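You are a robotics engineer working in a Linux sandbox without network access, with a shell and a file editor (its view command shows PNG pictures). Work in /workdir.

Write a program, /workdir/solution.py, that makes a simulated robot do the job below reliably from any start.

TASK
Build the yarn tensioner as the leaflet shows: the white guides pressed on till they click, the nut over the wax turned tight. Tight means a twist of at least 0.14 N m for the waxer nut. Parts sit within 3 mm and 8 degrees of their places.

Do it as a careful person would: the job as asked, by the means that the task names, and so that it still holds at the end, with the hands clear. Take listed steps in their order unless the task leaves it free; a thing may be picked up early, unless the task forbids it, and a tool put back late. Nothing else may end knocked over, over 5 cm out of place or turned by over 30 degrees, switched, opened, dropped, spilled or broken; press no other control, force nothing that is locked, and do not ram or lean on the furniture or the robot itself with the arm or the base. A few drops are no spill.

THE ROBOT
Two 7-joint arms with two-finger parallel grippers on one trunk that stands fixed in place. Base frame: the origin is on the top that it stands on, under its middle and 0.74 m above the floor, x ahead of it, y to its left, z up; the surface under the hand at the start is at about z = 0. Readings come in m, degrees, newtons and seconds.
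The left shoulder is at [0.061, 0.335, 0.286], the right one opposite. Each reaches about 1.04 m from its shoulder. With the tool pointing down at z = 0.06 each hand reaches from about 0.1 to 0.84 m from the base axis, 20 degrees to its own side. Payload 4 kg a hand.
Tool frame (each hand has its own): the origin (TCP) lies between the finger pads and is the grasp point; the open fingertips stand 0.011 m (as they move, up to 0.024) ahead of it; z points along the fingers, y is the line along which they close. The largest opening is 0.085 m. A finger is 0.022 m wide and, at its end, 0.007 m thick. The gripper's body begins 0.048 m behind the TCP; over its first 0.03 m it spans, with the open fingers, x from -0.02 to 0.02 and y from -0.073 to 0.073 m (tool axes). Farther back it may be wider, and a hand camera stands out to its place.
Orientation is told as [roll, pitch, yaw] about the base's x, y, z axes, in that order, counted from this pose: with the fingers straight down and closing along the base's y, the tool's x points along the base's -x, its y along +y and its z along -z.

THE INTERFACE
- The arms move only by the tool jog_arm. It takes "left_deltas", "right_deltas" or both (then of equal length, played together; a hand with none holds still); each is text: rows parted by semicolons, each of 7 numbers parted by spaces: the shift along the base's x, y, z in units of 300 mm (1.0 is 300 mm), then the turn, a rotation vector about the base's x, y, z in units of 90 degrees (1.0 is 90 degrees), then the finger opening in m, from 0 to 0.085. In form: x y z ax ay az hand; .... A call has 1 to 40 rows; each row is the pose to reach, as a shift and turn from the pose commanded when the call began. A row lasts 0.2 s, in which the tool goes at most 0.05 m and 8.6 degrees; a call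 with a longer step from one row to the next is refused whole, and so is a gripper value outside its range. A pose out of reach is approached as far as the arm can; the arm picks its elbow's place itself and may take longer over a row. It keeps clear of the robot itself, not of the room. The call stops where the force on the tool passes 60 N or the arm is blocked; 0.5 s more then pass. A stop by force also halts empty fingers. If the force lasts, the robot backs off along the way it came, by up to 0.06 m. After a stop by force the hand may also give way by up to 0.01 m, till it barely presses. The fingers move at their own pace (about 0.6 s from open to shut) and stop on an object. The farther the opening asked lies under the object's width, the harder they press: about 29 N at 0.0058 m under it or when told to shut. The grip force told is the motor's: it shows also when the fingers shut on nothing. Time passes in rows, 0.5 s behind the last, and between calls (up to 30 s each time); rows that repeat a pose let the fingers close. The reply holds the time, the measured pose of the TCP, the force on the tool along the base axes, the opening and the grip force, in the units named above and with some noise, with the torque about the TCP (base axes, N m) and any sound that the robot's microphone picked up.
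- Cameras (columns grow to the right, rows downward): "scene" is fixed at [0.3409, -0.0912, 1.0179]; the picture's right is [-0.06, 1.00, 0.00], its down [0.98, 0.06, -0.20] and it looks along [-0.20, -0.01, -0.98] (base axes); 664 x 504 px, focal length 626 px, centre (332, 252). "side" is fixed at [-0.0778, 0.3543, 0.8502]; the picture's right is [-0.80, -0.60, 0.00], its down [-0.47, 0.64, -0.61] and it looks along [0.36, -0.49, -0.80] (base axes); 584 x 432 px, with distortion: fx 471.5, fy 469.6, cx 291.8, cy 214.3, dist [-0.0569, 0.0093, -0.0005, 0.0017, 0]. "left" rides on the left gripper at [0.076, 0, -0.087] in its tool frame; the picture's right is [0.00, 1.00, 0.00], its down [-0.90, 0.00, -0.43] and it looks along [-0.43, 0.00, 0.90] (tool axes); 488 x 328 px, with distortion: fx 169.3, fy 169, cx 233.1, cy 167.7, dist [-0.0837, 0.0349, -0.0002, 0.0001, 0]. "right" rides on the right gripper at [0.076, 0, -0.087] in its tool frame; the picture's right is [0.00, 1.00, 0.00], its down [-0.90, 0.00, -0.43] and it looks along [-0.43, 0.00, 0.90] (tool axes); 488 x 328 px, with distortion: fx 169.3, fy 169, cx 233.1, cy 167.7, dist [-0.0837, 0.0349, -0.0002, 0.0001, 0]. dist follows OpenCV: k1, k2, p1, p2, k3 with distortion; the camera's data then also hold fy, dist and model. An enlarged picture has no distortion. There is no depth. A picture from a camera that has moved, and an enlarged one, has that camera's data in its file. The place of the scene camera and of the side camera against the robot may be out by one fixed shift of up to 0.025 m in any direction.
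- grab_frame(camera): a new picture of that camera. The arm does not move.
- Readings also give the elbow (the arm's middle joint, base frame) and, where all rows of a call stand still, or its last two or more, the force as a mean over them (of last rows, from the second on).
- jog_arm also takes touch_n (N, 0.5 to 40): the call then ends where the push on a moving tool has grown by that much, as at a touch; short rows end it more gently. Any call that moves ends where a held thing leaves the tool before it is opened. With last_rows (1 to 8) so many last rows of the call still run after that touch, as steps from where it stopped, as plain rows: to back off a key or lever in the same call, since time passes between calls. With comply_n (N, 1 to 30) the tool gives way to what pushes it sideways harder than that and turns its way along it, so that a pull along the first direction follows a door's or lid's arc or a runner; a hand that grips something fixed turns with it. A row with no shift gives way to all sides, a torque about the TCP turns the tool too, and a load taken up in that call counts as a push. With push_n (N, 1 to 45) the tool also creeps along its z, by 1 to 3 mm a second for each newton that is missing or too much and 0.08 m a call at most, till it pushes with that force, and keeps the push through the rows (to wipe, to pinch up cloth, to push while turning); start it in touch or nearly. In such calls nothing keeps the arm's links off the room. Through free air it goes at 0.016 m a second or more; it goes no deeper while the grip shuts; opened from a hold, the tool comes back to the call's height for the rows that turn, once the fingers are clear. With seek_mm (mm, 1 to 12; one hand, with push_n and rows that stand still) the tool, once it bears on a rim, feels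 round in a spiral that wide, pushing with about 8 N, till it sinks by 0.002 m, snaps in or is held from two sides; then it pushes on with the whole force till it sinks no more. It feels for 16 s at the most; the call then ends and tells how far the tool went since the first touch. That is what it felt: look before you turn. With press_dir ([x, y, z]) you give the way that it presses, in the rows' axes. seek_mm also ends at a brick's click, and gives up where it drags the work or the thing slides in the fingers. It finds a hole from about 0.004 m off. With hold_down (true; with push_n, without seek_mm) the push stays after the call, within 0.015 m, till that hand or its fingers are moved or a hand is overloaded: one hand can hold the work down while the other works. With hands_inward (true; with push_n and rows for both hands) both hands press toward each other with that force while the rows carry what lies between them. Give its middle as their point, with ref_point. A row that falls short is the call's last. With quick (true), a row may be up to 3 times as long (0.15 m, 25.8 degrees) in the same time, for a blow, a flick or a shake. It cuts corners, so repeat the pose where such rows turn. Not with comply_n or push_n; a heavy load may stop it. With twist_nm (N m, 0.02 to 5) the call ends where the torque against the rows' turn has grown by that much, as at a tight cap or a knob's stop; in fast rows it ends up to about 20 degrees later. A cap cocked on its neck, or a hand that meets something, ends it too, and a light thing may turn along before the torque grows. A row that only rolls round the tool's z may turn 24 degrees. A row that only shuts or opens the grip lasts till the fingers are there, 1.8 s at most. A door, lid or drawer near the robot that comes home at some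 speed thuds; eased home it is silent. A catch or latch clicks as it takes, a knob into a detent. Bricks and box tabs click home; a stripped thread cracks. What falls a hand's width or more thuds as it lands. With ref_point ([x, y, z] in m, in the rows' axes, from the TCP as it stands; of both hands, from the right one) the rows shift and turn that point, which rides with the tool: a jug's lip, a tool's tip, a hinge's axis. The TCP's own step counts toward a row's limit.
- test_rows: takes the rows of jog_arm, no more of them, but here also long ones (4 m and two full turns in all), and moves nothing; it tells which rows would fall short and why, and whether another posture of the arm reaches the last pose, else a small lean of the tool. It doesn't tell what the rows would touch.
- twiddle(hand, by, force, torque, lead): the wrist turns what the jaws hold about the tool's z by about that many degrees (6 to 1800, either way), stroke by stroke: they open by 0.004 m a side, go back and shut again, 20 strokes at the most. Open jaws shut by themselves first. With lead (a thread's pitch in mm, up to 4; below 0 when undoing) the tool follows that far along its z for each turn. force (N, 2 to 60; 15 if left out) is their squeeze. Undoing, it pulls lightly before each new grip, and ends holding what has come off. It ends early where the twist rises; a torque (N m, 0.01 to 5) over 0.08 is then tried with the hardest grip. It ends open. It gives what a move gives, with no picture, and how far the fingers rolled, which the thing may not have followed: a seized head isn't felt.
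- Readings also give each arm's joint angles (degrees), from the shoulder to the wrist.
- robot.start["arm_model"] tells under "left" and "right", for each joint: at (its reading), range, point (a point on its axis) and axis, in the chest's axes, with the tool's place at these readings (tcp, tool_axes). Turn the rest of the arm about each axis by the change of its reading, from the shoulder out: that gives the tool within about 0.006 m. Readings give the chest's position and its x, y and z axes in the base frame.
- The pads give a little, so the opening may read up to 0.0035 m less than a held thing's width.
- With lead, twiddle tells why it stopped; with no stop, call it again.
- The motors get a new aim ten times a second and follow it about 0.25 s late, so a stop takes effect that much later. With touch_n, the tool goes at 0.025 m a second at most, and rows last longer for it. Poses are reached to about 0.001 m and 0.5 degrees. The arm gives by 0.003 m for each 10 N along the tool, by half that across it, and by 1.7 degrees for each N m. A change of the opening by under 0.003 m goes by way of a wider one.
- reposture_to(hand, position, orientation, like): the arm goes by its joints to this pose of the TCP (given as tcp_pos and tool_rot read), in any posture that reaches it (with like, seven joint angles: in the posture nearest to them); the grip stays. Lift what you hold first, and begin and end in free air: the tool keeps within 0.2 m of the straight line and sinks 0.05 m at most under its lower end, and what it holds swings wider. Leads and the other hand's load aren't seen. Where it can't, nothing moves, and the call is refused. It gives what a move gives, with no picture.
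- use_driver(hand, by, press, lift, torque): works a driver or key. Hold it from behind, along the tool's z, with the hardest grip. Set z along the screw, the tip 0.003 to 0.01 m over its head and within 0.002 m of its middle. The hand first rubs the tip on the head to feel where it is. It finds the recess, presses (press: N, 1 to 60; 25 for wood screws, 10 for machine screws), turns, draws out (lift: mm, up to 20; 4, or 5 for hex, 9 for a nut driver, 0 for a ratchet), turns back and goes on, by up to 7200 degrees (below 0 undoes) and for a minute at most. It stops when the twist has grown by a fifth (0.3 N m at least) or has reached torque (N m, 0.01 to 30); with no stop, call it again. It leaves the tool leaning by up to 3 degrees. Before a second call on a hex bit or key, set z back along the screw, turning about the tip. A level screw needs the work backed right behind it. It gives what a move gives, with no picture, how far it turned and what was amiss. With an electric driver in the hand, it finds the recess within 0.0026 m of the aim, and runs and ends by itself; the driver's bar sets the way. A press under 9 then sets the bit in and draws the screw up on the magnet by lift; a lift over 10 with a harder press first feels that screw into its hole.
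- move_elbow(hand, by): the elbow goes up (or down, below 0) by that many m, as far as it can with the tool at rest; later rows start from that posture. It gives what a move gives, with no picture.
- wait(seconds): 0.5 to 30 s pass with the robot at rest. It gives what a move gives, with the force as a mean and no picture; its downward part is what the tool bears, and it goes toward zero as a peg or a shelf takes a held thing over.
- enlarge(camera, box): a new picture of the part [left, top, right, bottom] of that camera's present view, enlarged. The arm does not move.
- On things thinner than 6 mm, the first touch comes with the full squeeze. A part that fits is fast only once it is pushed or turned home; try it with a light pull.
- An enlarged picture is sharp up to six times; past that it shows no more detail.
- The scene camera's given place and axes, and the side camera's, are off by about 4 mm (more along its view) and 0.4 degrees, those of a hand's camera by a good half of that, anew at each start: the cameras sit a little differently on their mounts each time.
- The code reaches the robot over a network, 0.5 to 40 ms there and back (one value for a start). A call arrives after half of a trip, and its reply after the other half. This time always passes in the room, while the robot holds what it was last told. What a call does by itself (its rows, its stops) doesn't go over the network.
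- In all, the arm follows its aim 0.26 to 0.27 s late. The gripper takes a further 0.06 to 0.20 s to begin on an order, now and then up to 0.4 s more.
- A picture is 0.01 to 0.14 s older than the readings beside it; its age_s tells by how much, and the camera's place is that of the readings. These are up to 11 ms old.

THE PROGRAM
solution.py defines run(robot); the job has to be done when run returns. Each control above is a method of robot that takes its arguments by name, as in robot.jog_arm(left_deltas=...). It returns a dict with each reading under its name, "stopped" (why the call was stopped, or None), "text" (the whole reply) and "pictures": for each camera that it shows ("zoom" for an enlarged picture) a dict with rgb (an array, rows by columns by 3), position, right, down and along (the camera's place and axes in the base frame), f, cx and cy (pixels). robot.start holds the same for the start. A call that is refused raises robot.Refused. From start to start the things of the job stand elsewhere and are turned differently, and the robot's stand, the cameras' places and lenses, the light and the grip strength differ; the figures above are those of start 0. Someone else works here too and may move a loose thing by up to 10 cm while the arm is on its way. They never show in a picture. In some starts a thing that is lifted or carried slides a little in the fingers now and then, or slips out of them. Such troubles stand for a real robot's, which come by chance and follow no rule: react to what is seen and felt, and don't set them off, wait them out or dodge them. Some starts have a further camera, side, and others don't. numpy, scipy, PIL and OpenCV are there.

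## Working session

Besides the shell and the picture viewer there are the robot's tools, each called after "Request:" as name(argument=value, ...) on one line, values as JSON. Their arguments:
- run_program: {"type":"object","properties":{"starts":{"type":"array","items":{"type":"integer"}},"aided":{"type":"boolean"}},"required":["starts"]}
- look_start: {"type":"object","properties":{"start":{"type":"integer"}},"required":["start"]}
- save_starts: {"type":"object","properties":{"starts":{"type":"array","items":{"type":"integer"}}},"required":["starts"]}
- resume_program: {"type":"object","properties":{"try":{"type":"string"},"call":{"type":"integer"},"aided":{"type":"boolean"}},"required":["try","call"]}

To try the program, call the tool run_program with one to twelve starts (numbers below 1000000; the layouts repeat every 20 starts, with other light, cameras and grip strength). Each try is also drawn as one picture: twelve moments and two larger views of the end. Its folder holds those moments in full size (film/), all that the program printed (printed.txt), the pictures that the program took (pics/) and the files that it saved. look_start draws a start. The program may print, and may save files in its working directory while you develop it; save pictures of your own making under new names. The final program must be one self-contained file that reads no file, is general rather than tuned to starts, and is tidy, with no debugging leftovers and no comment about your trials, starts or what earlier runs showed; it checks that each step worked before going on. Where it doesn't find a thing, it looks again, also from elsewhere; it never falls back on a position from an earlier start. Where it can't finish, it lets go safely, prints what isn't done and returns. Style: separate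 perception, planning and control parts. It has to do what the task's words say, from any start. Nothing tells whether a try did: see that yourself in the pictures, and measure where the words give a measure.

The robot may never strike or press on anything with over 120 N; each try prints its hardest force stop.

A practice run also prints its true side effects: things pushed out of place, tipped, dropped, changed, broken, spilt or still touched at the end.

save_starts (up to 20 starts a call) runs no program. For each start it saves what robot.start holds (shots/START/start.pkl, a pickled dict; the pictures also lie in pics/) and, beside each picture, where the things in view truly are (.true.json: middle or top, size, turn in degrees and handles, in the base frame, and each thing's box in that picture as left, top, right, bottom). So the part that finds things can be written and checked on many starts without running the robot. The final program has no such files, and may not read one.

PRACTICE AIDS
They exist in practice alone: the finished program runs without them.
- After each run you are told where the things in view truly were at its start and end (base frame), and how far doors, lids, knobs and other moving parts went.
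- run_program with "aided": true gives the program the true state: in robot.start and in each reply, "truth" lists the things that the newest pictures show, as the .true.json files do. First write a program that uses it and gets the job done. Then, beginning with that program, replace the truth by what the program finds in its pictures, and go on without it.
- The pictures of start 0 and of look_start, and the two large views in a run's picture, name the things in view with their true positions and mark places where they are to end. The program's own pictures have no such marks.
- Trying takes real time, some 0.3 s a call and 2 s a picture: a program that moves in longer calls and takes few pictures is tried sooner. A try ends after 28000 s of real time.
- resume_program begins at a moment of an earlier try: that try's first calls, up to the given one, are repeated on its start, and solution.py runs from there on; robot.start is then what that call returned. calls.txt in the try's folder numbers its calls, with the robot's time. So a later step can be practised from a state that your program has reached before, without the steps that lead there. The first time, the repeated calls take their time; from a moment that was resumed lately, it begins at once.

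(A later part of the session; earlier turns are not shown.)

```bash
cd /workdir; for s in 120 121 122 123 127 128 129 137 138; do echo == $s; grep "UPSET\|> fill\|! \|= look_closely\|= plan_relay\|> pick" runs/015_start$s/log.txt | sed 's/ g<.* goal/ goal/' | grep -v "plan_relay" | cut -c1-140; done | head -150
```

```text
== 120
 165.6 #77   = look_closely wax roll<[ 216.  -453.4   15.5] z[-0.04 -0.41  0.91] x19.8>c0.71 (18s)
 165.6 #77   > pick  T(right p45 goal<[ 350.  -208.8   32.8] z[-0.   -0.71 -0.71] x90.0> c5.0)
 256.1 #102  = look_closely wax roll<[ 349.  -223.6   18.2] z[ 0.  1. -0.] x-0.1>c0.69 (19s)
 256.1 #102  UPSET the wax roll on the square post
 256.1 #102  > fill  the wax roll on the square post
 291.4 #110   = look_closely wax roll<[ 349.  -223.7   18.2] z[-0.  1.  0.] x0.0>c0.68 (22s)
 291.4 #110   > pick  T(right p32 goal<[ 227.1 -142.2   52.8] z[-0.53  0.06 -0.85] x-6.1> c6.0)
 361.2 #139  = look_closely wax cover<[ 373.4 -332.1   13.4] z[-0.  0.  1.] x0.0>c0.69 (4s)
 361.2 #139  > pick  T(left p45 goal<[ 328.9 -225.    27.3] z[ 0.71 -0.   -0.71] x180.0> c7.7)
 470.1 #169  = look_closely wax cover<[ 350.  -225.3   15.6] z[1.   0.01 0.  ] x-179.1>c0.65 (20s)
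 470.1 #169  UPSET the wax cover on the square post
 470.1 #169  > fill  the wax cover on the square post
 504.9 #178   = look_closely wax cover<[ 350.1 -225.3   15.5] z[-1.   -0.01 -0.  ] x-179.3>c0.67 (11s)
 504.9 #178   > pick  T(left p60 goal<[ 228.1 -134.3   67.1] z[-0.74 -0.46 -0.5 ] x31.6> c7.4)
 580.0 #211  = look_closely waxer nut<[ 292.2 -332.3   16.1] z[-0. -0.  1.] x-0.0>c0.77 (6s)
 580.0 #211  > pick  T(left p60 goal<[259.    0.   29.3] z[ 0.5  -0.   -0.87] x180.0> c7.7)
== 121
 147.5 #72   = look_closely porcelain guide<[ 152.7 -295.    18.2] z[-0. -0.  1.] x-0.0>c0.62 (4s)
 147.5 #72   > pick  T(left p45 goal<[ 200.  -134.8   27.7] z[ 0.   -0.71 -0.71] x-90.0> c6.2)
 232.8 #96   = look_closely porcelain guide<[ 199.6 -150.4    8.8] z[0.01 1.   0.02] x-94.3>c0.66 (15s)
 232.8 #96   > pick  T(left p120 goal<[ 200.  -231.1   34.1] z[ 0.   -0.87 -0.5 ] x-90.0> c9.0)
 298.7 #119  = look_closely porcelain guide<[ 200.3 -249.4   18.2] z[ 0. -0. -1.] x0.0>c0.57 (16s)
 298.7 #119  UPSET the porcelain guide on the pin by the outer post
 298.7 #119  > fill  the porcelain guide on the pin by the outer post
 329.1 #127   = look_closely porcelain guide<[ 200.3 -249.3   18.2] z[ 0. -0. -1.] x0.0>c0.57 (23s)
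 329.1 #127    > pick  T(left p120 goal<[225.  -89.5  29.7] z[ 0.    0.5  -0.87] x-90.0> c9.6)
 410.7 #151   = look_closely porcelain guide<[225.  -75.    8.8] z[-0.01  1.    0.  ] x-89.7>c0.64 (19s)
 410.7 #151   > pick  T(right p45 goal<[329.3 102.9  55.6] z[ 0.61  0.35 -0.71] x29.9> c4.7)
 491.5 #184  = look_closely steel disc<[334.  191.1  13.7] z[0. 0. 1.] x-0.0>c0.73 (5s)
 491.5 #184  > pick  T(right p32 goal<[225.  128.7  24.5] z[-0.    0.85 -0.53] x90.0> c6.3)
 582.4 #211  = look_closely steel disc<[225.7 148.9  19.2] z[ 0.03 -1.    0.  ] x91.5>c0.61 (17s)
 582.4 #211  > pick  T(right p120 goal<[213.9 250.   24.1] z[-0.87 -0.   -0.5 ] x-180.0> c11.2)
 650.2 #234  = look_closely steel disc<[199.6 250.3   4.8] z[-0. -0. -1.] x-0.0>c0.58 (19s)
 650.2 #234  UPSET the steel disc on the middle post
 650.2 #234  > fill  the steel disc on the middle post
 697.3 #244   = look_closely steel disc<[199.7 250.2   4.8] z[ 0. -0. -1.] x0.0>c0.58 (25s)
 697.3 #244    > pick  T(right p120 goal<[225.  142.2  35.5] z[-0.   -0.5  -0.87] x90.0> c11.1)
== 122
 149.9 #71   = look_closely wax roll<[ 234.3 -305.8   18.8] z[0. 0. 1.] x-13.1>c0.67 (7s)
 149.9 #71   > pick  T(left p32 goal<[ 375.  -106.8   27.2] z[ 0.   -0.85 -0.53] x-90.0> c5.0)
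 248.0 #96   = look_closely wax roll<[ 385.  -124.9   19.7] z[-0. -1.  0.] x179.8>c0.57 (31s)
 248.0 #96   UPSET the wax roll on the square post
 248.0 #96   > fill  the wax roll on the square post
 309.1 #107   = look_closely wax roll<[ 384.8 -124.9   19.5] z[-0. -1. -0.] x-0.1>c0.55 (34s)
 309.1 #107   > pick  T(left p32 goal<[188.2 -51.1  52.9] z[ 0.03  0.53 -0.85] x-92.8> c4.9)
 409.1 #140  = look_closely wax cover<[ 231.  -492.5    4.7] z[-0.  0.  1.] x-0.0>c0.74 (5s)
 409.1 #140  > pick  T(right p45 goal<[300.  -20.4  27.3] z[-0.    0.71 -0.71] x90.0> c6.6)
 481.7 #167  = look_closely wax cover<[298.5  -0.   16.9] z[ 0.  1. -0.] x89.9>c0.68 (21s)
 481.7 #167  UPSET the wax cover on the square post
 481.7 #167  > fill  the wax cover on the square post
 519.3 #176   = look_closely wax cover<[298.5  -0.   16.7] z[-0.01 -1.    0.  ] x89.7>c0.68 (14s)
 519.3 #176    > pick  T(right p60 goal<[317.9  87.4  24.4] z[ 0.43 -0.75 -0.5 ] x-60.0> c7.0)
 590.1 #197   = look_closely wax cover<[324.4  74.9   5.1] z[ 0. -0.  1.] x-0.0>c0.74 (4s)
 590.1 #197   > pick  T(right p0 goal<[188.2 -44.6  68.8] z[ 0.    0.01 -1.  ] x127.3> c2.2)
 633.7 #225  = look_closely waxer nut<[ 383.9 -345.3   16.2] z[-0.  0.  1.] x0.0>c0.75 (5s)
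 633.7 #225  > pick  T(left p32 goal<[ 400.  -105.3   25.2] z[ 0.   -0.85 -0.53] x-90.0> c5.6)
== 123
 144.2 #72   = look_closely steel disc<[177.3  48.2   3.4] z[0. 0. 1.] x-0.0>c0.69 (6s)
 144.2 #72   UPSET the steel disc on the outer post
 144.2 #72   > fill  the steel disc on the outer post
 179.4 #76    = look_closely steel disc<[177.3  48.1   3.5] z[0. 0. 1.] x-0.0>c0.69 (4s)
 179.4 #76    > pick  T(left p0 goal<[318.5  33.6  42.9] z[-0.  0. -1.] x-89.0> c2.3)
 222.0 #104  = look_closely brass cup<[400.1  39.    3.1] z[ 0. -0.  1.] x0.0>c0.75 (4s)
 222.0 #104  > pick  T(left p45 goal<[475.    4.9  29.6] z[-0.    0.71 -0.71] x-90.0> c6.2)
 277.7 #115   ! set_down the left arm did not get where it was sent
 281.6 #117     ! set_down the left arm did not get where it was sent
 342.9 #139  = look_closely brass cup<[476.1  24.7  18.6] z[-0.04 -1.   -0.  ] x-92.1>c0.64 (24s)
 342.9 #139  > pick  T(right p120 goal<[443.  -87.   24.1] z[ 0.43  0.75 -0.5 ] x60.0> c9.9)
 390.9 #150   ! set_down it cannot be set down as it is held
 437.1 #170  = look_closely brass cup<[449.8  -0.   17.9] z[ 0.  1. -0.] x90.0>c0.63 (26s)
 437.1 #170  > pick  T(right p120 goal<[ 443.  -112.    24.1] z[ 0.43  0.75 -0.5 ] x60.0> c10.1)
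 475.3 #178   ! lift the brass cup has left the right fingers
 478.2 #180  UPSET the brass cup on the outer post
 478.2 #180  > fill  the brass cup on the outer post
 522.8 #195   = look_closely brass cup<[447.7   1.4  18.5] z[-0.16  0.99 -0.  ] x99.5>c0.67 (28s)
 522.8 #195   > pick  T(right p45 goal<[313.4  39.3  54. ] z[ 0.51 -0.49 -0.71] x-44.0> c8.2)
 616.9 #228  = look_closely red weight<[504.7 200.5   5.9] z[0. 0. 1.] x-0.0>c0.72 (8s)
 616.9 #228  > pick  T(left p32 goal<[435.9 -60.9  25.4] z[ 0.6  -0.6  -0.53] x-45.0> c4.7)
 654.5 #238   ! set_down the red weight has left the left fingers
 684.9 #251  = look_closely red weight<[503.2 199.8   5.6] z[-0.  0.  1.] x0.0>c0.75 (7s)
 684.9 #251  > pick  T(left p32 goal<[435.9 -60.9  25.4] z[ 0.6  -0.6  -0.53] x-45.0> c4.7)
 718.9 #259   ! lift the red weight has left the left fingers
 771.5 #273  = look_closely red weight<[503.  200.7   5.6] z[-0.  0.  1.] x0.0>c0.73 (7s)
 771.5 #273  > pick  T(left p32 goal<[435.9 -60.9  25.4] z[ 0.6  -0.6  -0.53] x-45.0> c4.9)
 820.0 #287  UPSET the red weight on the outer post
 820.0 #287  > fill  the red weight on the outer post
 850.3 #298   = look_closely red weight<[446.  -75.9   9.2] z[-0.72  0.7  -0.  ] x135.7>c0.65 (22s)
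 850.3 #298   > pick  T(left p60 goal<[336.8  38.3  60.2] z[-0.83 -0.24 -0.5 ] x16.1> c7.2)
== 127
 138.1 #72   = look_closely steel disc<[339.2 -66.8   6.6] z[0. 0. 1.] x-0.0>c0.64 (4s)
 138.1 #72   > pick  T(right p32 goal<[350.   53.7  33.5] z[-0.    0.85 -0.53] x90.0> c5.1)
 204.2 #85    ! set_down the steel disc has left the right fingers
 293.4 #115  = look_closely steel disc<[202.2 176.1  13.6] z[0. 0. 1.] x0.0>c0.74 (3s)
 293.4 #115  UPSET the steel disc on the outer post
 293.4 #115  > fill  the steel disc on the outer post
 331.9 #120   = look_closely steel disc<[202.3 175.8  14.1] z[0. 0. 1.] x-0.0>c0.74 (5s)
 331.9 #120   > pick  T(right p0 goal<[ 297.3 -210.1   46.7] z[ 0.  0. -1.] x37.8> c3.4)
 382.8 #149  = look_closely brass cup<[ 420.9 -168.6    4.5] z[ 0. -0.  1.] x0.0>c0.74 (6s)
 382.8 #149  > pick  T(left p32 goal<[375.  -53.7  24.5] z[ 0.   -0.85 -0.53] x-90.0> c5.4)
 491.8 #178  = look_closely brass cup<[376.9 -74.9  21.4] z[0.01 1.   0.  ] x-90.4>c0.54 (23s)
 491.8 #178  > pick  T(left p120 goal<[361.1  75.   33.1] z[ 0.87  0.   -0.5 ] x0.0> c10.4)
 558.1 #200  = look_closely brass cup<[149.6 -78.2   6.4] z[ 0.   -0.01  1.  ] x-0.1>c0.68 (5s)
 558.1 #200  > pick  T(left p32 goal<[325.   -3.7  24.5] z[ 0.   -0.85 -0.53] x-90.0> c5.2)
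 611.5 #211   ! set_down the brass cup has left the left fingers
 614.3 #213  UPSET the brass cup on the outer post
 614.3 #213  > fill  the brass cup on the outer post
 663.9 #229   = look_closely brass cup<[378.6  74.   15.5] z[-0.  0. -1.] x0.0>c0.57 (15s)
 663.9 #229    > pick  T(left p135 goal<[325.   -4.9  29.6] z[ 0.   -0.71 -0.71] x-90.0> c10.5)
 750.5 #255   = look_closely brass cup<[328.5 -25.5  21.5] z[ 0. -1.  0.] x90.0>c0.58 (24s)
 750.5 #255   > pick  T(left p60 goal<[ 297.1 -197.2   52.5] z[-0.11 -0.86 -0.5 ] x-97.1> c6.5)
 850.0 #291  = look_closely red weight<[338.7 301.4   9.1] z[-0.  0.  1.] x0.0>c0.70 (6s)
 850.0 #291  > pick  T(left p45 goal<[331.4  75.   34.8] z[ 0.71  0.   -0.71] x-0.0> c6.1)
== 128
 153.4 #73   = look_closely porcelain guide<[ 306.9 -466.5   24.8] z[-0.  0.  1.] x0.0>c0.74 (4s)
 153.4 #73   > pick  T(left p60 goal<[ 291.5 -208.5   29.7] z[ 0.35  0.35 -0.87] x-135.0> c7.6)
 257.2 #102  = look_closely porcelain guide<[ 297.5 -196.6    8.9] z[-0.7  -0.71  0.03] x36.5>c0.60 (14s)
 257.2 #102  > pick  T(left p120 goal<[325.  -81.1  34.1] z[ 0.   -0.87 -0.5 ] x-90.0> c8.5)
 357.5 #130  = look_closely porcelain guide<[326.3 -99.1  17.8] z[-0. -0. -1.] x-0.0>c0.61 (20s)
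 357.5 #130  UPSET the porcelain guide on the pin by the outer post
 357.5 #130  > fill  the porcelain guide on the pin by the outer post
 395.7 #140   = look_closely porcelain guide<[326.4 -99.   17.5] z[ 0. -0. -1.] x90.2>c0.60 (21s)
 395.7 #140    > pick  T(left p135 goal<[375.  -36.2  27.7] z[ 0.    0.71 -0.71] x-90.0> c9.3)
== 129
 149.7 #73   = look_closely wax roll<[ 208.1 -381.5   18.4] z[ 0. -0.  1.] x-57.1>c0.75 (7s)
 149.7 #73   > pick  T(right p45 goal<[388.5  11.5  32.8] z[ 0.5  -0.5  -0.71] x-45.0> c5.3)
 232.6 #98   = look_closely wax roll<[401.3   0.5  19.6] z[-0.71  0.7   0.  ] x-134.4>c0.71 (26s)
 232.6 #98   UPSET the wax roll on the square post
 232.6 #98   > fill  the wax roll on the square post
 274.4 #107   = look_closely wax roll<[401.2   0.4  19.5] z[-0.71  0.7   0.  ] x-134.5>c0.70 (19s)
 274.4 #107   > pick  T(right p45 goal<[300.7 -89.5  54. ] z[-0.32  0.63 -0.71] x-62.7> c5.5)
 341.4 #136  = look_closely wax cover<[ 238.2 -196.9    5.2] z[ 0. -0.  1.] x0.0>c0.74 (5s)
 341.4 #136  > pick  T(left p32 goal<[ 325.  -228.3   33.8] z[ 0.   -0.85 -0.53] x-90.0> c6.6)
 427.3 #164  = look_closely wax cover<[ 306.6 -251.5   26.7] z[ 0.01 -1.    0.  ] x90.4>c0.55 (12s)
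 427.3 #164  UPSET the wax cover on the square post
 427.3 #164  > fill  the wax cover on the square post
 456.1 #172   = look_closely wax cover<[ 306.7 -251.6   26.6] z[ 0.01 -1.    0.  ] x90.4>c0.57 (15s)
 456.1 #172   > pick  T(left p32 goal<[298.5 -70.9  73.4] z[-0.26 -0.46 -0.85] x60.2> c7.2)
 537.9 #205  = look_closely waxer nut<[ 296.3 -368.    17. ] z[ 0. -0.  1.] x0.0>c0.75 (5s)
 537.9 #205  UPSET the waxer nut on the waxer's stud
 537.9 #205  > fill  the waxer nut on the waxer's stud
== 137
 165.9 #75   = look_closely porcelain guide<[ 383.8 -121.9    9.6] z[0.1 1.  0. ] x-95.7>c0.69 (17s)
 165.9 #75   > pick  T(left p120 goal<[390.6 -16.4  34.1] z[ 0.43  0.75 -0.5 ] x60.0> c8.8)
 239.0 #100  = look_closely porcelain guide<[403.2   0.2  18.8] z[-0. -0. -1.] x-0.0>c0.61 (13s)
 239.0 #100  UPSET the porcelain guide on the pin by the outer post
 239.0 #100  > fill  the porcelain guide on the pin by the outer post
 265.7 #108   = look_closely porcelain guide<[403.1   0.2  18.9] z[ 0. -0. -1.] x0.0>c0.61 (16s)
 265.7 #108    > pick  T(left p120 goal<[360.2  39.8  29.7] z[-0.35  0.35 -0.87] x-45.0> c8.8)
 358.3 #134   = look_closely porcelain guide<[349.9  48.8   9.6] z[-0.71  0.71  0.  ] x-44.7>c0.70 (14s)
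```

```bash
cd /workdir; ls; ls dev runs tmp | head -150; cat dev/make.sh; wc -l dev/*.py; nproc; free -g; df -h . | tail -1
```

```text
dev
pics
runs
shots
solution.py
start0
tmp
dev:
a_geometry.py
b_parts.py
b_shapes.py
base.py
c_kin.py
d_find.py
d_view.py
e_plan.py
ed.py
ex2.py
ex3.py
ex4.py
ex5.py
ex6.py
ex7.py
f_control.py
final.py
g_job.py
lab.py
make.sh
ortho.py
replay.py
shapefit.py
view.py
xbase.py
z_dev.py

runs:
002_start9
003_start9
004_start4
005_start0
005_start10
005_start15
005_start2
006_start1
006_start11
006_start12
006_start13
006_start14
006_start3
006_start4
006_start5
006_start6
006_start7
006_start8
006_start9
007_start4
008_start4
009_start1
009_start4
009_start5
010_start1
011_start20
011_start22
011_start26
011_start27
011_start29
011_start30
011_start31
011_start33
011_start35
011_start36
011_start37
011_start38
012_start1
013_start41
013_start43
013_start44
013_start45
013_start48
013_start50
013_start52
013_start53
013_start54
013_start55
013_start56
013_start59
014_start100
014_start101
014_start102
014_start103
014_start106
014_start107
014_start109
014_start110
014_start111
014_start113
014_start117
014_start118
015_start120
015_start121
015_start122
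015_start123
015_start127
015_start128
015_start129
015_start130
015_start137
015_start138

tmp:
a.png
b.png
cal.pkl
cal2.pkl
close_013_start41.pkl
close_013_start43.pkl
close_013_start44.pkl
close_013_start45.pkl
close_013_start48.pkl
close_013_start50.pkl
close_013_start52.pkl
close_013_start53.pkl
close_013_start54.pkl
close_013_start55.pkl
close_013_start56.pkl
close_013_start59.pkl
closelab.py
col0.pkl
col1.pkl
dev_bak1
dev_bak2
dev_bak3
dev_bak4
dev_bak5
e1.py
e2.py
e3.py
e4.py
e5.py
f101.txt
f103.txt
f110.txt
f117.txt
held_011_start20.pkl
held_011_start22.pkl
held_011_start27.pkl
held_011_start29.pkl
held_011_start31.pkl
held_011_start36.pkl
held_011_start37.pkl
held_011_start38.pkl
label.pkl
lint.py
nutexp.py
o0.txt
o1
o1.txt
#!/bin/bash
cd /workdir/dev; cat a_geometry.py b_shapes.py b_parts.py d_view.py d_find.py c_kin.py e_plan.py f_control.py g_job.py > final.py
if [ "$1" = final ]; then cp final.py ../solution.py; else (cat final.py; echo "_STRESS = ${1:-0}"; cat z_dev.py) > ../solution.py; fi
python -c "import ast;ast.parse(open('/workdir/solution.py').read())"
   105 dev/a_geometry.py
   270 dev/b_parts.py
   130 dev/b_shapes.py
    32 dev/base.py
    90 dev/c_kin.py
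   414 dev/d_find.py
   161 dev/d_view.py
   502 dev/e_plan.py
     8 dev/ed.py
    15 dev/ex2.py
    39 dev/ex3.py
    38 dev/ex4.py
    44 dev/ex5.py
    23 dev/ex6.py
    29 dev/ex7.py
   201 dev/f_control.py
  2435 dev/final.py
   562 dev/g_job.py
    42 dev/lab.py
    19 dev/ortho.py
    23 dev/replay.py
    24 dev/shapefit.py
    22 dev/view.py
    53 dev/xbase.py
   139 dev/z_dev.py
  5420 total
2
               total        used        free      shared  buff/cache   available
Mem:               3           0           2           0           1           3
Swap:              0           0           0
/dev/vda        252G  2.9G   79G   4% /
```

```bash
cd /workdir; cat dev/g_job.py
```

```text
# ======================================================================================
# The job
# ======================================================================================

TRIES = 12
SNUG, TIGHT, TWIST_RESERVE, TWIST_NOISE = 0.07, 0.14, 0.05, 0.03  # N m
TIGHTENING_STEP = 1.5
THREAD_PITCH = 1 * MM
INNER_STATIONS = ((0.24, -25), (0.24, 0), (0.38, 0))
OUTER_STATIONS = ((0.38, 15), (0.24, 0), (0.24, -25))


class Job:
    """Builds the tensioner step by step. One arm works at a time while the other is parked."""

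    def __init__(self, robot):
        self.link = Link(robot)
        self.arms = self.link.arms
        self.scene = Scene([IDENTITY.shifted(arm.kinematics.shoulder * [1, 1, 0])
                            for arm in self.arms.values()])
        self.arm, self.planners = self.arms["left"], planners_for(self.arms, self.scene)
        self.doubtful, self.lost_at = [], None
        self.visited, self.secured = set(), set()

    def build(self):
        self.get_bearings()
        for seat in STEPS:
            self.fill(seat)
        for seat in self.inspect():
            self.scene.built.remove(seat)
            self.fill(seat)

    def withdraw(self):
        """Takes the working hand out of the way."""
        for _ in range(3):
            try:
                return self.go(self.planner.park)
            except Mishap:
                self.recover()

    # Moving about

    @property
    def planner(self):
        return self.planners[self.arm.hand]

    def use(self, hand):
        if hand != self.arm.hand:
            self.go(self.planner.park)
            self.arm = self.arms[hand]

    def go(self, goal):
        """Takes the working hand to a pose by a free route."""
        arm = self.arm
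        path = self.planner.route(arm.aim, goal, arm.width, arm.load)
        if path is None:
            arm.hindrances.append(goal)
            raise Mishap(f"the {arm.hand} arm has no free route")
        if path:
            arm.travel(path)
        if arm.posture_error()[0] > 0.07:
            arm.raise_elbow()

    def go_to_view(self, point, distance, wish, hands=HANDS):
        """Aims the camera of either hand at a point; wish tells the cost of each direction."""
        options = []
        for hand in [self.arm.hand] if self.arm.load else hands:
            arm = self.arms[hand]
            found = self.planners[hand].viewpoint(arm.camera, point, distance, arm.aim, wish)
            if found:
                options.append((found[1] + 0.4 * (arm is not self.arm), hand, found[0]))
        if not options:
            raise Mishap("no hand can look at the place")
        _, hand, pose = min(options, key=lambda option: option[0])
        self.use(hand)
        if self.arm.opening < OPEN and not self.arm.load:
            self.arm.open(OPEN)
        self.go(pose)

    def look_round(self, point, distance, zooms, count=2, slant=27, hands=HANDS):
        """Pictures of a point by one hand, from several sides at about that slant."""
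        views, sides = [], []

        def wish(directions):
            cost = np.abs(angle_between(directions, UP) - slant) / 20
            for side in sides:
                cost += 2.5 * np.maximum(1 - angle_between(directions, side) / (1.3 * slant), 0)
            return cost

        for _ in range(count):
            self.go_to_view(point, distance, wish, [self.arm.hand] if views else hands)
            views += [self.arm.look(point, zoom) for zoom in zooms]
            sides.append(unit(views[-1].camera.p - point))
        return views

    # Finding things

    def get_bearings(self):
        """Finds the leaflet, the boards, the bed and the parts, and calibrates both cameras."""
        survey = self.survey_middle()
        self.planners = planners_for(self.arms, self.scene)
        for hand in HANDS:
            self.arm = self.arms[hand]
            survey += self.survey_side()
            learn_bench_colour([view for view in survey if view.mount is self.arm.mount])
            self.go(self.planner.park)
        self.scene.boards = find_boards(survey, self.scene)
        self.scene.bed = find_bed(survey, self.scene)
        if not self.scene.bed:
            self.search_bench()
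        for hand in HANDS[::-1]:
            self.calibrate(hand)
        self.doubtful = find_parts(survey, self.scene)

    def survey_middle(self):
        """Pictures of the middle of the bench, taken till they show the leaflet."""
        first = [arm.picture([0, 0, *arm.lens["rgb"].shape[1::-1]]) for arm in self.arms.values()]
        for arm in self.arms.values():
            arm.reposture(Pose(np.array([0.26, arm.kinematics.shoulder[1], 0.34]), facing(0)))
        views = []
        for y, height in ((0.125, 0.25), (0.2, 0.3), (0.14, 0.33)):
            for arm in self.arms.values():
                side = np.sign(arm.kinematics.shoulder[1])
                for x, lean in INNER_STATIONS:
                    arm.shift(Pose(np.array([x, side * y, height]), facing(0, lean)), TRAVEL_STEP)
                    views += self.wide_pictures(arm)
                learn_bench_colour([view for view in views if view.mount is arm.mount])
            self.scene.leaflet = find_leaflet(first + views, self.scene)
            if self.scene.leaflet:
                return views
        raise Mishap("the leaflet is not to be seen")

    def survey_side(self):
        """Pictures of the working hand's side of the bench."""
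        views, side = [], np.sign(self.arm.kinematics.shoulder[1])
        y = side * max(side * self.scene.leaflet.p[1] + 0.36, 0.28)
        for x, lean in OUTER_STATIONS:
            with suppress(Mishap):
                self.go(Pose(np.array([x, y, 0.25]), facing(0, lean)))
                views += self.wide_pictures(self.arm)
        return views

    @staticmethod
    def wide_pictures(arm):
        return [arm.picture([left, 0, left + 272, 183]) for left in (0, 200)]

    def calibrate(self, hand):
        """Learns how a hand's camera sits on its mount, from pictures of the bed."""
        mount = self.arms[hand].mount
        for _ in range(3):
            known = mount.error, mount.information
            with suppress(Mishap):
                middle = self.scene.bed.p + UP * 0.02
                views = self.look_round(middle, 0.24, (1.7, 3.5), 3, 30, [hand])
                return self.measure_bed(views, calibrate=True)
            mount.error, mount.information = known

    def measure_bed(self, views, screens=(), calibrate=False):
        """Takes the bed's pose from pictures; if they do not show it there, looks for it."""
        fit = fit_bed(views, self.scene, screens, calibrate)
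        if fit.score > 0.35:
            self.scene.bed = fit.pose
            return
        self.arm.rise_to(0.2)
        found = find_bed(self.look_round(self.scene.bed.p, 0.36, [1.5], 3, 22), self.scene)
        if found:
            self.scene.bed = found
        else:
            self.search_bench()
        raise Mishap("the bed was not where it had been seen")

    def look_closely(self, point, credible):
        """Finds out what lies at a place, and enters it in the scene; returns it, or None."""
        scene = self.scene
        scene.loose = [part for part in scene.loose if np.linalg.norm(part.pose.p - point) > 0.012]
        kinds = [kind for kind in KINDS if any(seat.kind is kind and seat not in scene.built
                                               for seat in STEPS)]
        views = self.look_round(point, 0.2, [3.5])
        part = examine(point, views, scene, kinds, 2)
        if part and part.credibility > 0.3 and part.pose.axis[2] < 0.995:
            views += self.look_along(part)
            part = examine(part.pose.p, views, scene, kinds, 3, 4)
        if not part or part.credibility < credible:
            return None
        if part.kind is WAX:
            part.pose = squared(part.pose, views)
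        scene.loose = [other for other in scene.loose if not part.overlaps(other)] + [part]
        return part

    def look_along(self, part):
        """Slanting pictures of both ends of a part that does not stand upright."""
        views = []
        for end in (1, -1):
            side = unit(end * unit(part.pose.axis * [1, 1, 0]) + UP)
            self.go_to_view(part.pose.p, 0.2, lambda way: angle_between(way, side) / 10,
                            [self.arm.hand])
            views.append(self.arm.look(part.pose.p, 4))
        return views

    def search(self, point):
        """Looks anew at the surroundings of a place."""
        views = self.look_round(point * [1, 1, 0], 0.33, [1.7], 3, 22)
        before = self.scene.loose
        self.scene.loose = [part for part in before if np.linalg.norm(part.pose.p - point) > 0.13]
        self.doubtful = find_parts(views, self.scene)
        self.scene.loose += [part for part in before if self.scene.missing(part.kind) > 0
                             and not any(part.overlaps(other) for other in self.scene.loose)]

    def search_bench(self):
        """Looks anew at the whole bench."""
        views, scene = [], self.scene
        for y, x in product(scene.leaflet.p[1] + np.array([0.45, 0.15, -0.15, -0.45]),
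                            (0.15, scene.leaflet.p[0] - 0.07)):
            with suppress(Mishap):
                views += self.look_round(np.array([x, y, 0.0]), 0.36, [1.5], 2, 22)
        scene.boards = max(find_boards(views, scene), scene.boards, key=len)
        scene.bed = find_bed(views, scene) or scene.bed
        if not scene.bed:
            raise Mishap("the bed is not to be seen")
        scene.loose = []
        self.doubtful = find_parts(views, scene)

    def locate(self, seat):
        """A loose part for the seat, seen closely just now.

        It is sought ever more widely; a doubtful place gets only one look."""
        target = (self.scene.bed @ seat.pose).p
        for stage, credible in enumerate((0.42, 0.39, 0.36, 0.33)):
            if self.lost_at is not None:
                place, self.lost_at = self.lost_at, None
                self.search(place)
            elif stage > 1:
                self.search_bench()
            known = sorted((part.pose.p for part in self.scene.loose if part.kind is seat.kind),
                           key=lambda place: np.linalg.norm(place - target))
            doubtful = (self.doubtful.pop(0) for _ in self.doubtful[:2 * stage])
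            for place in chain(known, doubtful):
                part = self.look_closely(place, credible)
                if part and part.kind is seat.kind:
                    return part
                if not part and stage == 0:
                    self.lost_at = place
                    break
        raise Missing(f"no {seat.kind.name} is to be found")

    # Handling parts

    def fill(self, seat):
        """Does one step of the leaflet, mending what goes wrong, till it is seen to be done.

        A part that will not go home on its post is taken off and begun with anew."""
        misfits = searches = 0
        for _ in range(TRIES):
            try:
                perched = self.check(seat) if seat in self.visited else None
                if perched and self.is_home(seat, perched):
                    self.scene.built.append(seat)
                    self.lost_at = None
                    return
                misfits = misfits + 1 if perched and seat.kind not in FASTENED else 0
                if misfits > 2:
                    self.relay(perched, seat)
                else:
                    self.attempt(seat, perched)
            except Missing:
                self.visited.add(seat)  # It may have fallen onto its post.
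                searches += 1
                if searches > 2:
                    raise
            except Mishap as mishap:
                print(f"Trouble with {seat}: {mishap}.")
                self.recover()
        raise Mishap(f"{seat} did not go on in {TRIES} tries")

    def attempt(self, seat, perched):
        """Takes a part to its seat, or to a better place if it cannot go there at once.

        perched is the part if it is on its post already, but not yet home."""
        part, snaps = perched or self.locate(seat), self.link.snaps
        transfer = plan_fitting(self.planners, part, seat, self.arm.hand)
        if not transfer:
            return self.relay(part, seat)
        if perched and seat.kind in FASTENED:
            part.pose = Pose(part.pose.p, (transfer.goal @ transfer.grasp.inverse()).R)
            self.pick(transfer)
        else:
            self.pick(transfer)
            self.lift()
            self.thread(seat)
        if seat.kind is GUIDE:
            self.press_home(seat, snaps)
        elif seat.kind is NUT:
            self.screw_tight(seat)
        self.let_go(seat.travel + SIGHTING)

    def relay(self, part, seat):
        """Puts a part on a free spot from which it can be taken to its seat."""
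        transfer = plan_relay(self.planners, part, seat, self.arm.hand)
        if not transfer:
            raise Mishap("no hand can take it where it lies")
        self.pick(transfer)
        self.lift()
        self.set_down([transfer.goal @ transfer.load.pose])

    def pick(self, transfer):
        """Closes the fingers on a loose part, after a last look at it."""
        part = transfer.part
        self.use(transfer.hand)
        arm = self.arm
        self.lost_at = part.pose.p
        self.go(before(HOVER)(part.pose @ transfer.grasp))
        pose = fit_again(part, arm.look(part.pose.p, 4), self.scene)
        self.scene.loose = [other for other in self.scene.loose if other is not part]
        if not pose:
            raise Mishap("it is no longer where it was seen")
        grasp = pose @ transfer.grasp
        self.scene.failed_grasps.append(grasp)
        arm.open(transfer.opening)
        arm.shift(before(0.03)(grasp))
        near = before(5 * MM)(grasp)
        path = between(arm.aim, near, SLOW_STEP) + between(near, grasp, 2 * FINE_STEP)
        if not arm.follow(path, touch_n=4):
            if np.linalg.norm(arm.aim.p - grasp.p) > 3 * MM:
                raise Mishap("the fingers met something on their way down")
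            arm.glide(before(1 * MM)(arm.aim))
        arm.close_on(between_pads(Part(part.kind, arm.pose.inverse() @ grasp @ transfer.load.pose)))

    def lift(self):
        """Lifts the gripped part, and sees how it sits in the fingers."""
        arm = self.arm
        if not arm.glide(above(0.012)(arm.aim), SLOW_STEP, touch_n=8):
            raise Mishap("it does not come up")
        arm.shift(above(LIFT - 0.012)(arm.aim))
        self.measure_load()
        self.scene.failed_grasps.pop()

    def measure_load(self):
        arm = self.arm
        view = arm.look((arm.pose @ arm.load.pose).p, 3)
        arm.load = fit_held(arm.load, view)
        if arm.load.credibility < 0.35:
            raise Mishap("it sits askew in the fingers")
        return view

    def set_down(self, rests):
        """Puts the held part on the bench, at the first of these poses that the hand can."""
        arm = self.arm
        options = (self.planner.setting_down(arm.load, rest, SLACK / 2) for rest in rests)
        goal, _ = next(filter(None, options), (None, None))
        if not goal:
            raise Mishap("it cannot be set down as it is held")
        self.go(above(HOVER)(goal))
        arm.shift(above(0.011)(goal))
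        arm.glide(above(-9 * MM)(goal), FINE_STEP, touch_n=2.5)
        self.scene.loose.append(Part(arm.load.kind, arm.pose @ arm.load.pose))
        self.let_go(HOVER)
        self.lost_at = None

    def let_go(self, rise):
        arm = self.arm
        arm.open(arm.width + LET_GO_PLAY)
        arm.shift(above(rise)(arm.aim))

    def seated(self, seat):
        """The tool pose that holds the load in its seat, turned as little as can be."""
        arm = self.arm
        home = self.scene.bed @ seat.pose
        x, y, _ = home.R.T @ (arm.aim @ arm.load.pose).R[:, 0]
        yaw = np.degrees(np.arctan2(y, x))
        yaw = 90 * round(yaw / 90) if seat.kind is WAX else yaw
        return home @ spun(yaw) @ arm.load.pose.inverse()

    def thread(self, seat):
        """Brings the held part over its post and lowers it onto it."""
        arm = self.arm
        found = self.planner.fitting(seat, arm.load, SLACK)
        if not found:
            raise Mishap("it cannot go to its seat as it is held")
        drop = (found[0] @ arm.load.pose).p[2] - (self.scene.bed @ seat.pose).p[2]
        self.go(above(seat.travel + SIGHTING - drop)(found[0]))
        self.lost_at = (self.scene.bed @ seat.pose).p
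        self.visited.add(seat)
        views = [arm.look(self.lost_at, 1.5)]
        self.measure_bed(views, [(seat.kind.shape, arm.pose @ arm.load.pose)])
        for across, along, spin in ((0, 0, 0), (0, 0, 0), (2, 0, 4), (-2, 0, -4), (0, 2, 8),
                                    (0, -2, -8)):
            arm.shift(above(seat.travel + 0.01)(self.seated(seat)))
            views = views[:1] + [self.measure_load(), arm.look(self.lost_at, 1.5)]
            self.measure_bed(views, [(seat.kind.shape, arm.pose @ arm.load.pose)])
            home = self.seated(seat)
            home = home.shifted((np.cross(home.R[:, 1], UP) * across + home.R[:, 1] * along) * MM)
            if seat.kind is WAX:
                home = home @ arm.load.pose @ spun(spin) @ arm.load.pose.inverse()
            if self.lower(seat, home, drop):
                return
            arm.shift(above(seat.travel + 0.01)(home), SLOW_STEP)
            views = []
        raise Mishap("its hole does not find the post")

    def lower(self, seat, home, drop):
        """Lowers the held part along its post; tells whether it got far enough down."""
        arm = self.arm
        arm.shift(above(seat.travel + 4 * MM)(home), SLOW_STEP)
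        if seat.kind is NUT:
            return self.start_nut(seat, home)
        entered = above(seat.travel - (13 if seat.kind in (WAX, COVER) else 6) * MM)(home)
        if not arm.glide(entered, FINE_STEP, touch_n=5):
            return False
        if seat.kind is not GUIDE:
            arm.glide(above(drop)(home), 2 * FINE_STEP, touch_n=7)
        return True

    def press_home(self, seat, snaps):
        """Presses the held guide down till it snaps; snaps is how many were heard before."""
        arm, home = self.arm, self.seated(seat)
        for force in (9, 14, 20):
            arm.glide(above(-7 * MM)(home), FINE_STEP, touch_n=force)
            arm.ease()
            if self.link.snaps > snaps:
                break
        if self.link.snaps == snaps and not arm.is_held_down():
            raise Mishap("it does not snap on")
        self.secured.add(seat)

    def start_nut(self, seat, home):
        """Sets the held nut on its stud and turns it; tells whether the thread has caught."""
        arm = self.arm
        if arm.glide(above(seat.travel - 4 * MM)(home), FINE_STEP, touch_n=3):
            return False
        start = arm.aim
        self.turn_nut(self.stroke(seat), twist_nm=SNUG)
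        if not arm.is_held_down():
            return False
        self.regrip_nut(start)
        return True

    def screw_tight(self, seat):
        """Runs the held nut down stroke by stroke, then tightens it by measure."""
        start, stroke, reserve = self.arm.aim, self.stroke(seat), TWIST_RESERVE
        for _ in range(int((seat.travel / THREAD_PITCH + 2) * 360 / stroke)):
            snug = not self.turn_nut(stroke, twist_nm=SNUG)
            self.regrip_nut(start)
            if snug and self.tighten(stroke, reserve):
                return self.secured.add(seat)
            if snug:
                reserve = max(0.6 * reserve, 0.3 * TWIST_RESERVE)
                self.regrip_nut(start)
        raise Mishap("it does not get tight")

    def tighten(self, room, reserve):
        """Turns the snug nut on in small steps; tells whether it has got tight.

        While the twist seems to be over tight by the reserve, it is read again and again, till
        its mean is tight beyond the noise. The twist dips where the pads slip over a corner."""
        for _ in np.arange(TIGHTENING_STEP, min(room, 70), TIGHTENING_STEP):
            self.turn_nut(TIGHTENING_STEP)
            twists = [self.arm.twist(self.nut_axis())]
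            while np.mean(twists) > TIGHT + reserve:
                if len(twists) > 3 and (np.mean(twists) - TIGHT
                                        > 4 * TWIST_NOISE / np.sqrt(len(twists))):
                    return True
                self.arm.rest()
                twists.append(self.arm.twist(self.nut_axis()))
        return False

    def nut_axis(self):
        return (self.arm.aim @ self.arm.load.pose).p

    def stroke(self, seat):
        """How many degrees the held nut can be turned before the fingers take a new hold."""
        height = (self.scene.bed @ seat.pose).p[2] - self.nut_axis()[2]
        degrees = self.planner.free_turn(seat, above(height)(self.arm.aim))
        if degrees < 30:
            raise Mishap("the hand has no room to turn it")
        return degrees

    def turn_nut(self, degrees, **guards):
        """Turns the held nut clockwise, following its thread; False if that was stopped."""
        axis, angles = self.nut_axis(), np.linspace(0, degrees, int(np.ceil(degrees / 4)) + 1)[1:]
        return self.arm.follow([about(axis, angle, THREAD_PITCH * angle / 360) @ self.arm.aim
                                for angle in angles], **guards)

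    def regrip_nut(self, start):
        """Lets the nut go, turns the hand back to the way it faced at start, and grips again."""
        arm, nut, axis = self.arm, self.arm.load, self.nut_axis()
        degrees = turn_size(start.R, arm.aim.R)
        arm.open(nut.kind.width + LET_GO_PLAY)
        angles = np.linspace(0, degrees, int(degrees / ROW_TURN) + 2)[1:]
        if not arm.follow([about(axis, -angle) @ arm.aim for angle in angles], touch_n=6):
            raise Mishap("the fingers met something as they turned back")
        arm.close_on(nut)

    # Checking and mending

    def check(self, seat):
        """The seat's part if it is on its post, else None."""
        place = (self.scene.bed @ seat.pose).p
        for slant in (42, 30):
            views = self.look_round(place, 0.2, (1.5, 3.5), 1, slant)
            self.measure_bed(views)
            part = find_on_post(seat, views[1:], self.scene)
            if part:
                return part
        self.visited.discard(seat)
        self.secured.discard(seat)
        return None

    def is_home(self, seat, part):
        rise = (part.pose.p - (self.scene.bed @ seat.pose).p)[2]
        return (abs(rise) < 2.5 * MM and angle_between(part.pose.axis, UP) < 7
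                and (seat in self.secured or seat.kind not in FASTENED))

    def inspect(self):
        """The posts' topmost seats that a last look at the whole bed does not show filled."""
        seats = list({seat.x: seat for seat in STEPS}.values())
        with suppress(Mishap):
            views = self.look_round(self.scene.bed.p + UP * 0.03, 0.27, [1.7], 2, 35)
            self.measure_bed(views)
            found = {seat: find_on_post(seat, views, self.scene) for seat in seats}
            return [seat for seat, part in found.items() if not (part and self.is_home(seat, part))]
        return seats

    def recover(self):
        """Gets the working hand empty and into free air, in a posture that the planner knows."""
        arm = self.arm
        with suppress(Mishap):
            if arm.load and not arm.is_held_down():
                self.put_aside()
        if arm.load or arm.dropped_at is not None:
            self.lost_at = arm.pose.p if arm.dropped_at is None else arm.dropped_at
            arm.dropped_at = None
        with suppress(Mishap):
            arm.open(min(max(arm.width, arm.opening) + LET_GO_PLAY, OPEN))
            arm.rise_to(0.13)
        with suppress(Mishap):
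            if not arm.posture_error()[1] < 70:
                arm.rise_to(0.35)
                arm.reposture(self.planner.park)

    def put_aside(self):
        """Sets the held part on a free spot, or failing that on what is under it."""
        arm = self.arm
        arm.rise_to(0.13)
        try:
            self.set_down(sum(resting_places(self.scene, arm.load.kind, arm.aim.p), []))
        except Mishap:
            if arm.load:
                arm.glide(above(-arm.aim.p[2])(arm.aim), SLOW_STEP, touch_n=2.5)


def run(robot):
    job = Job(robot)
    try:
        job.build()
    except Mishap as mishap:
        print(f"Giving up: {mishap}.")
    job.withdraw()
    for seat in STEPS:
        if seat not in job.scene.built:
            print(f"Not done: {seat}.")
```

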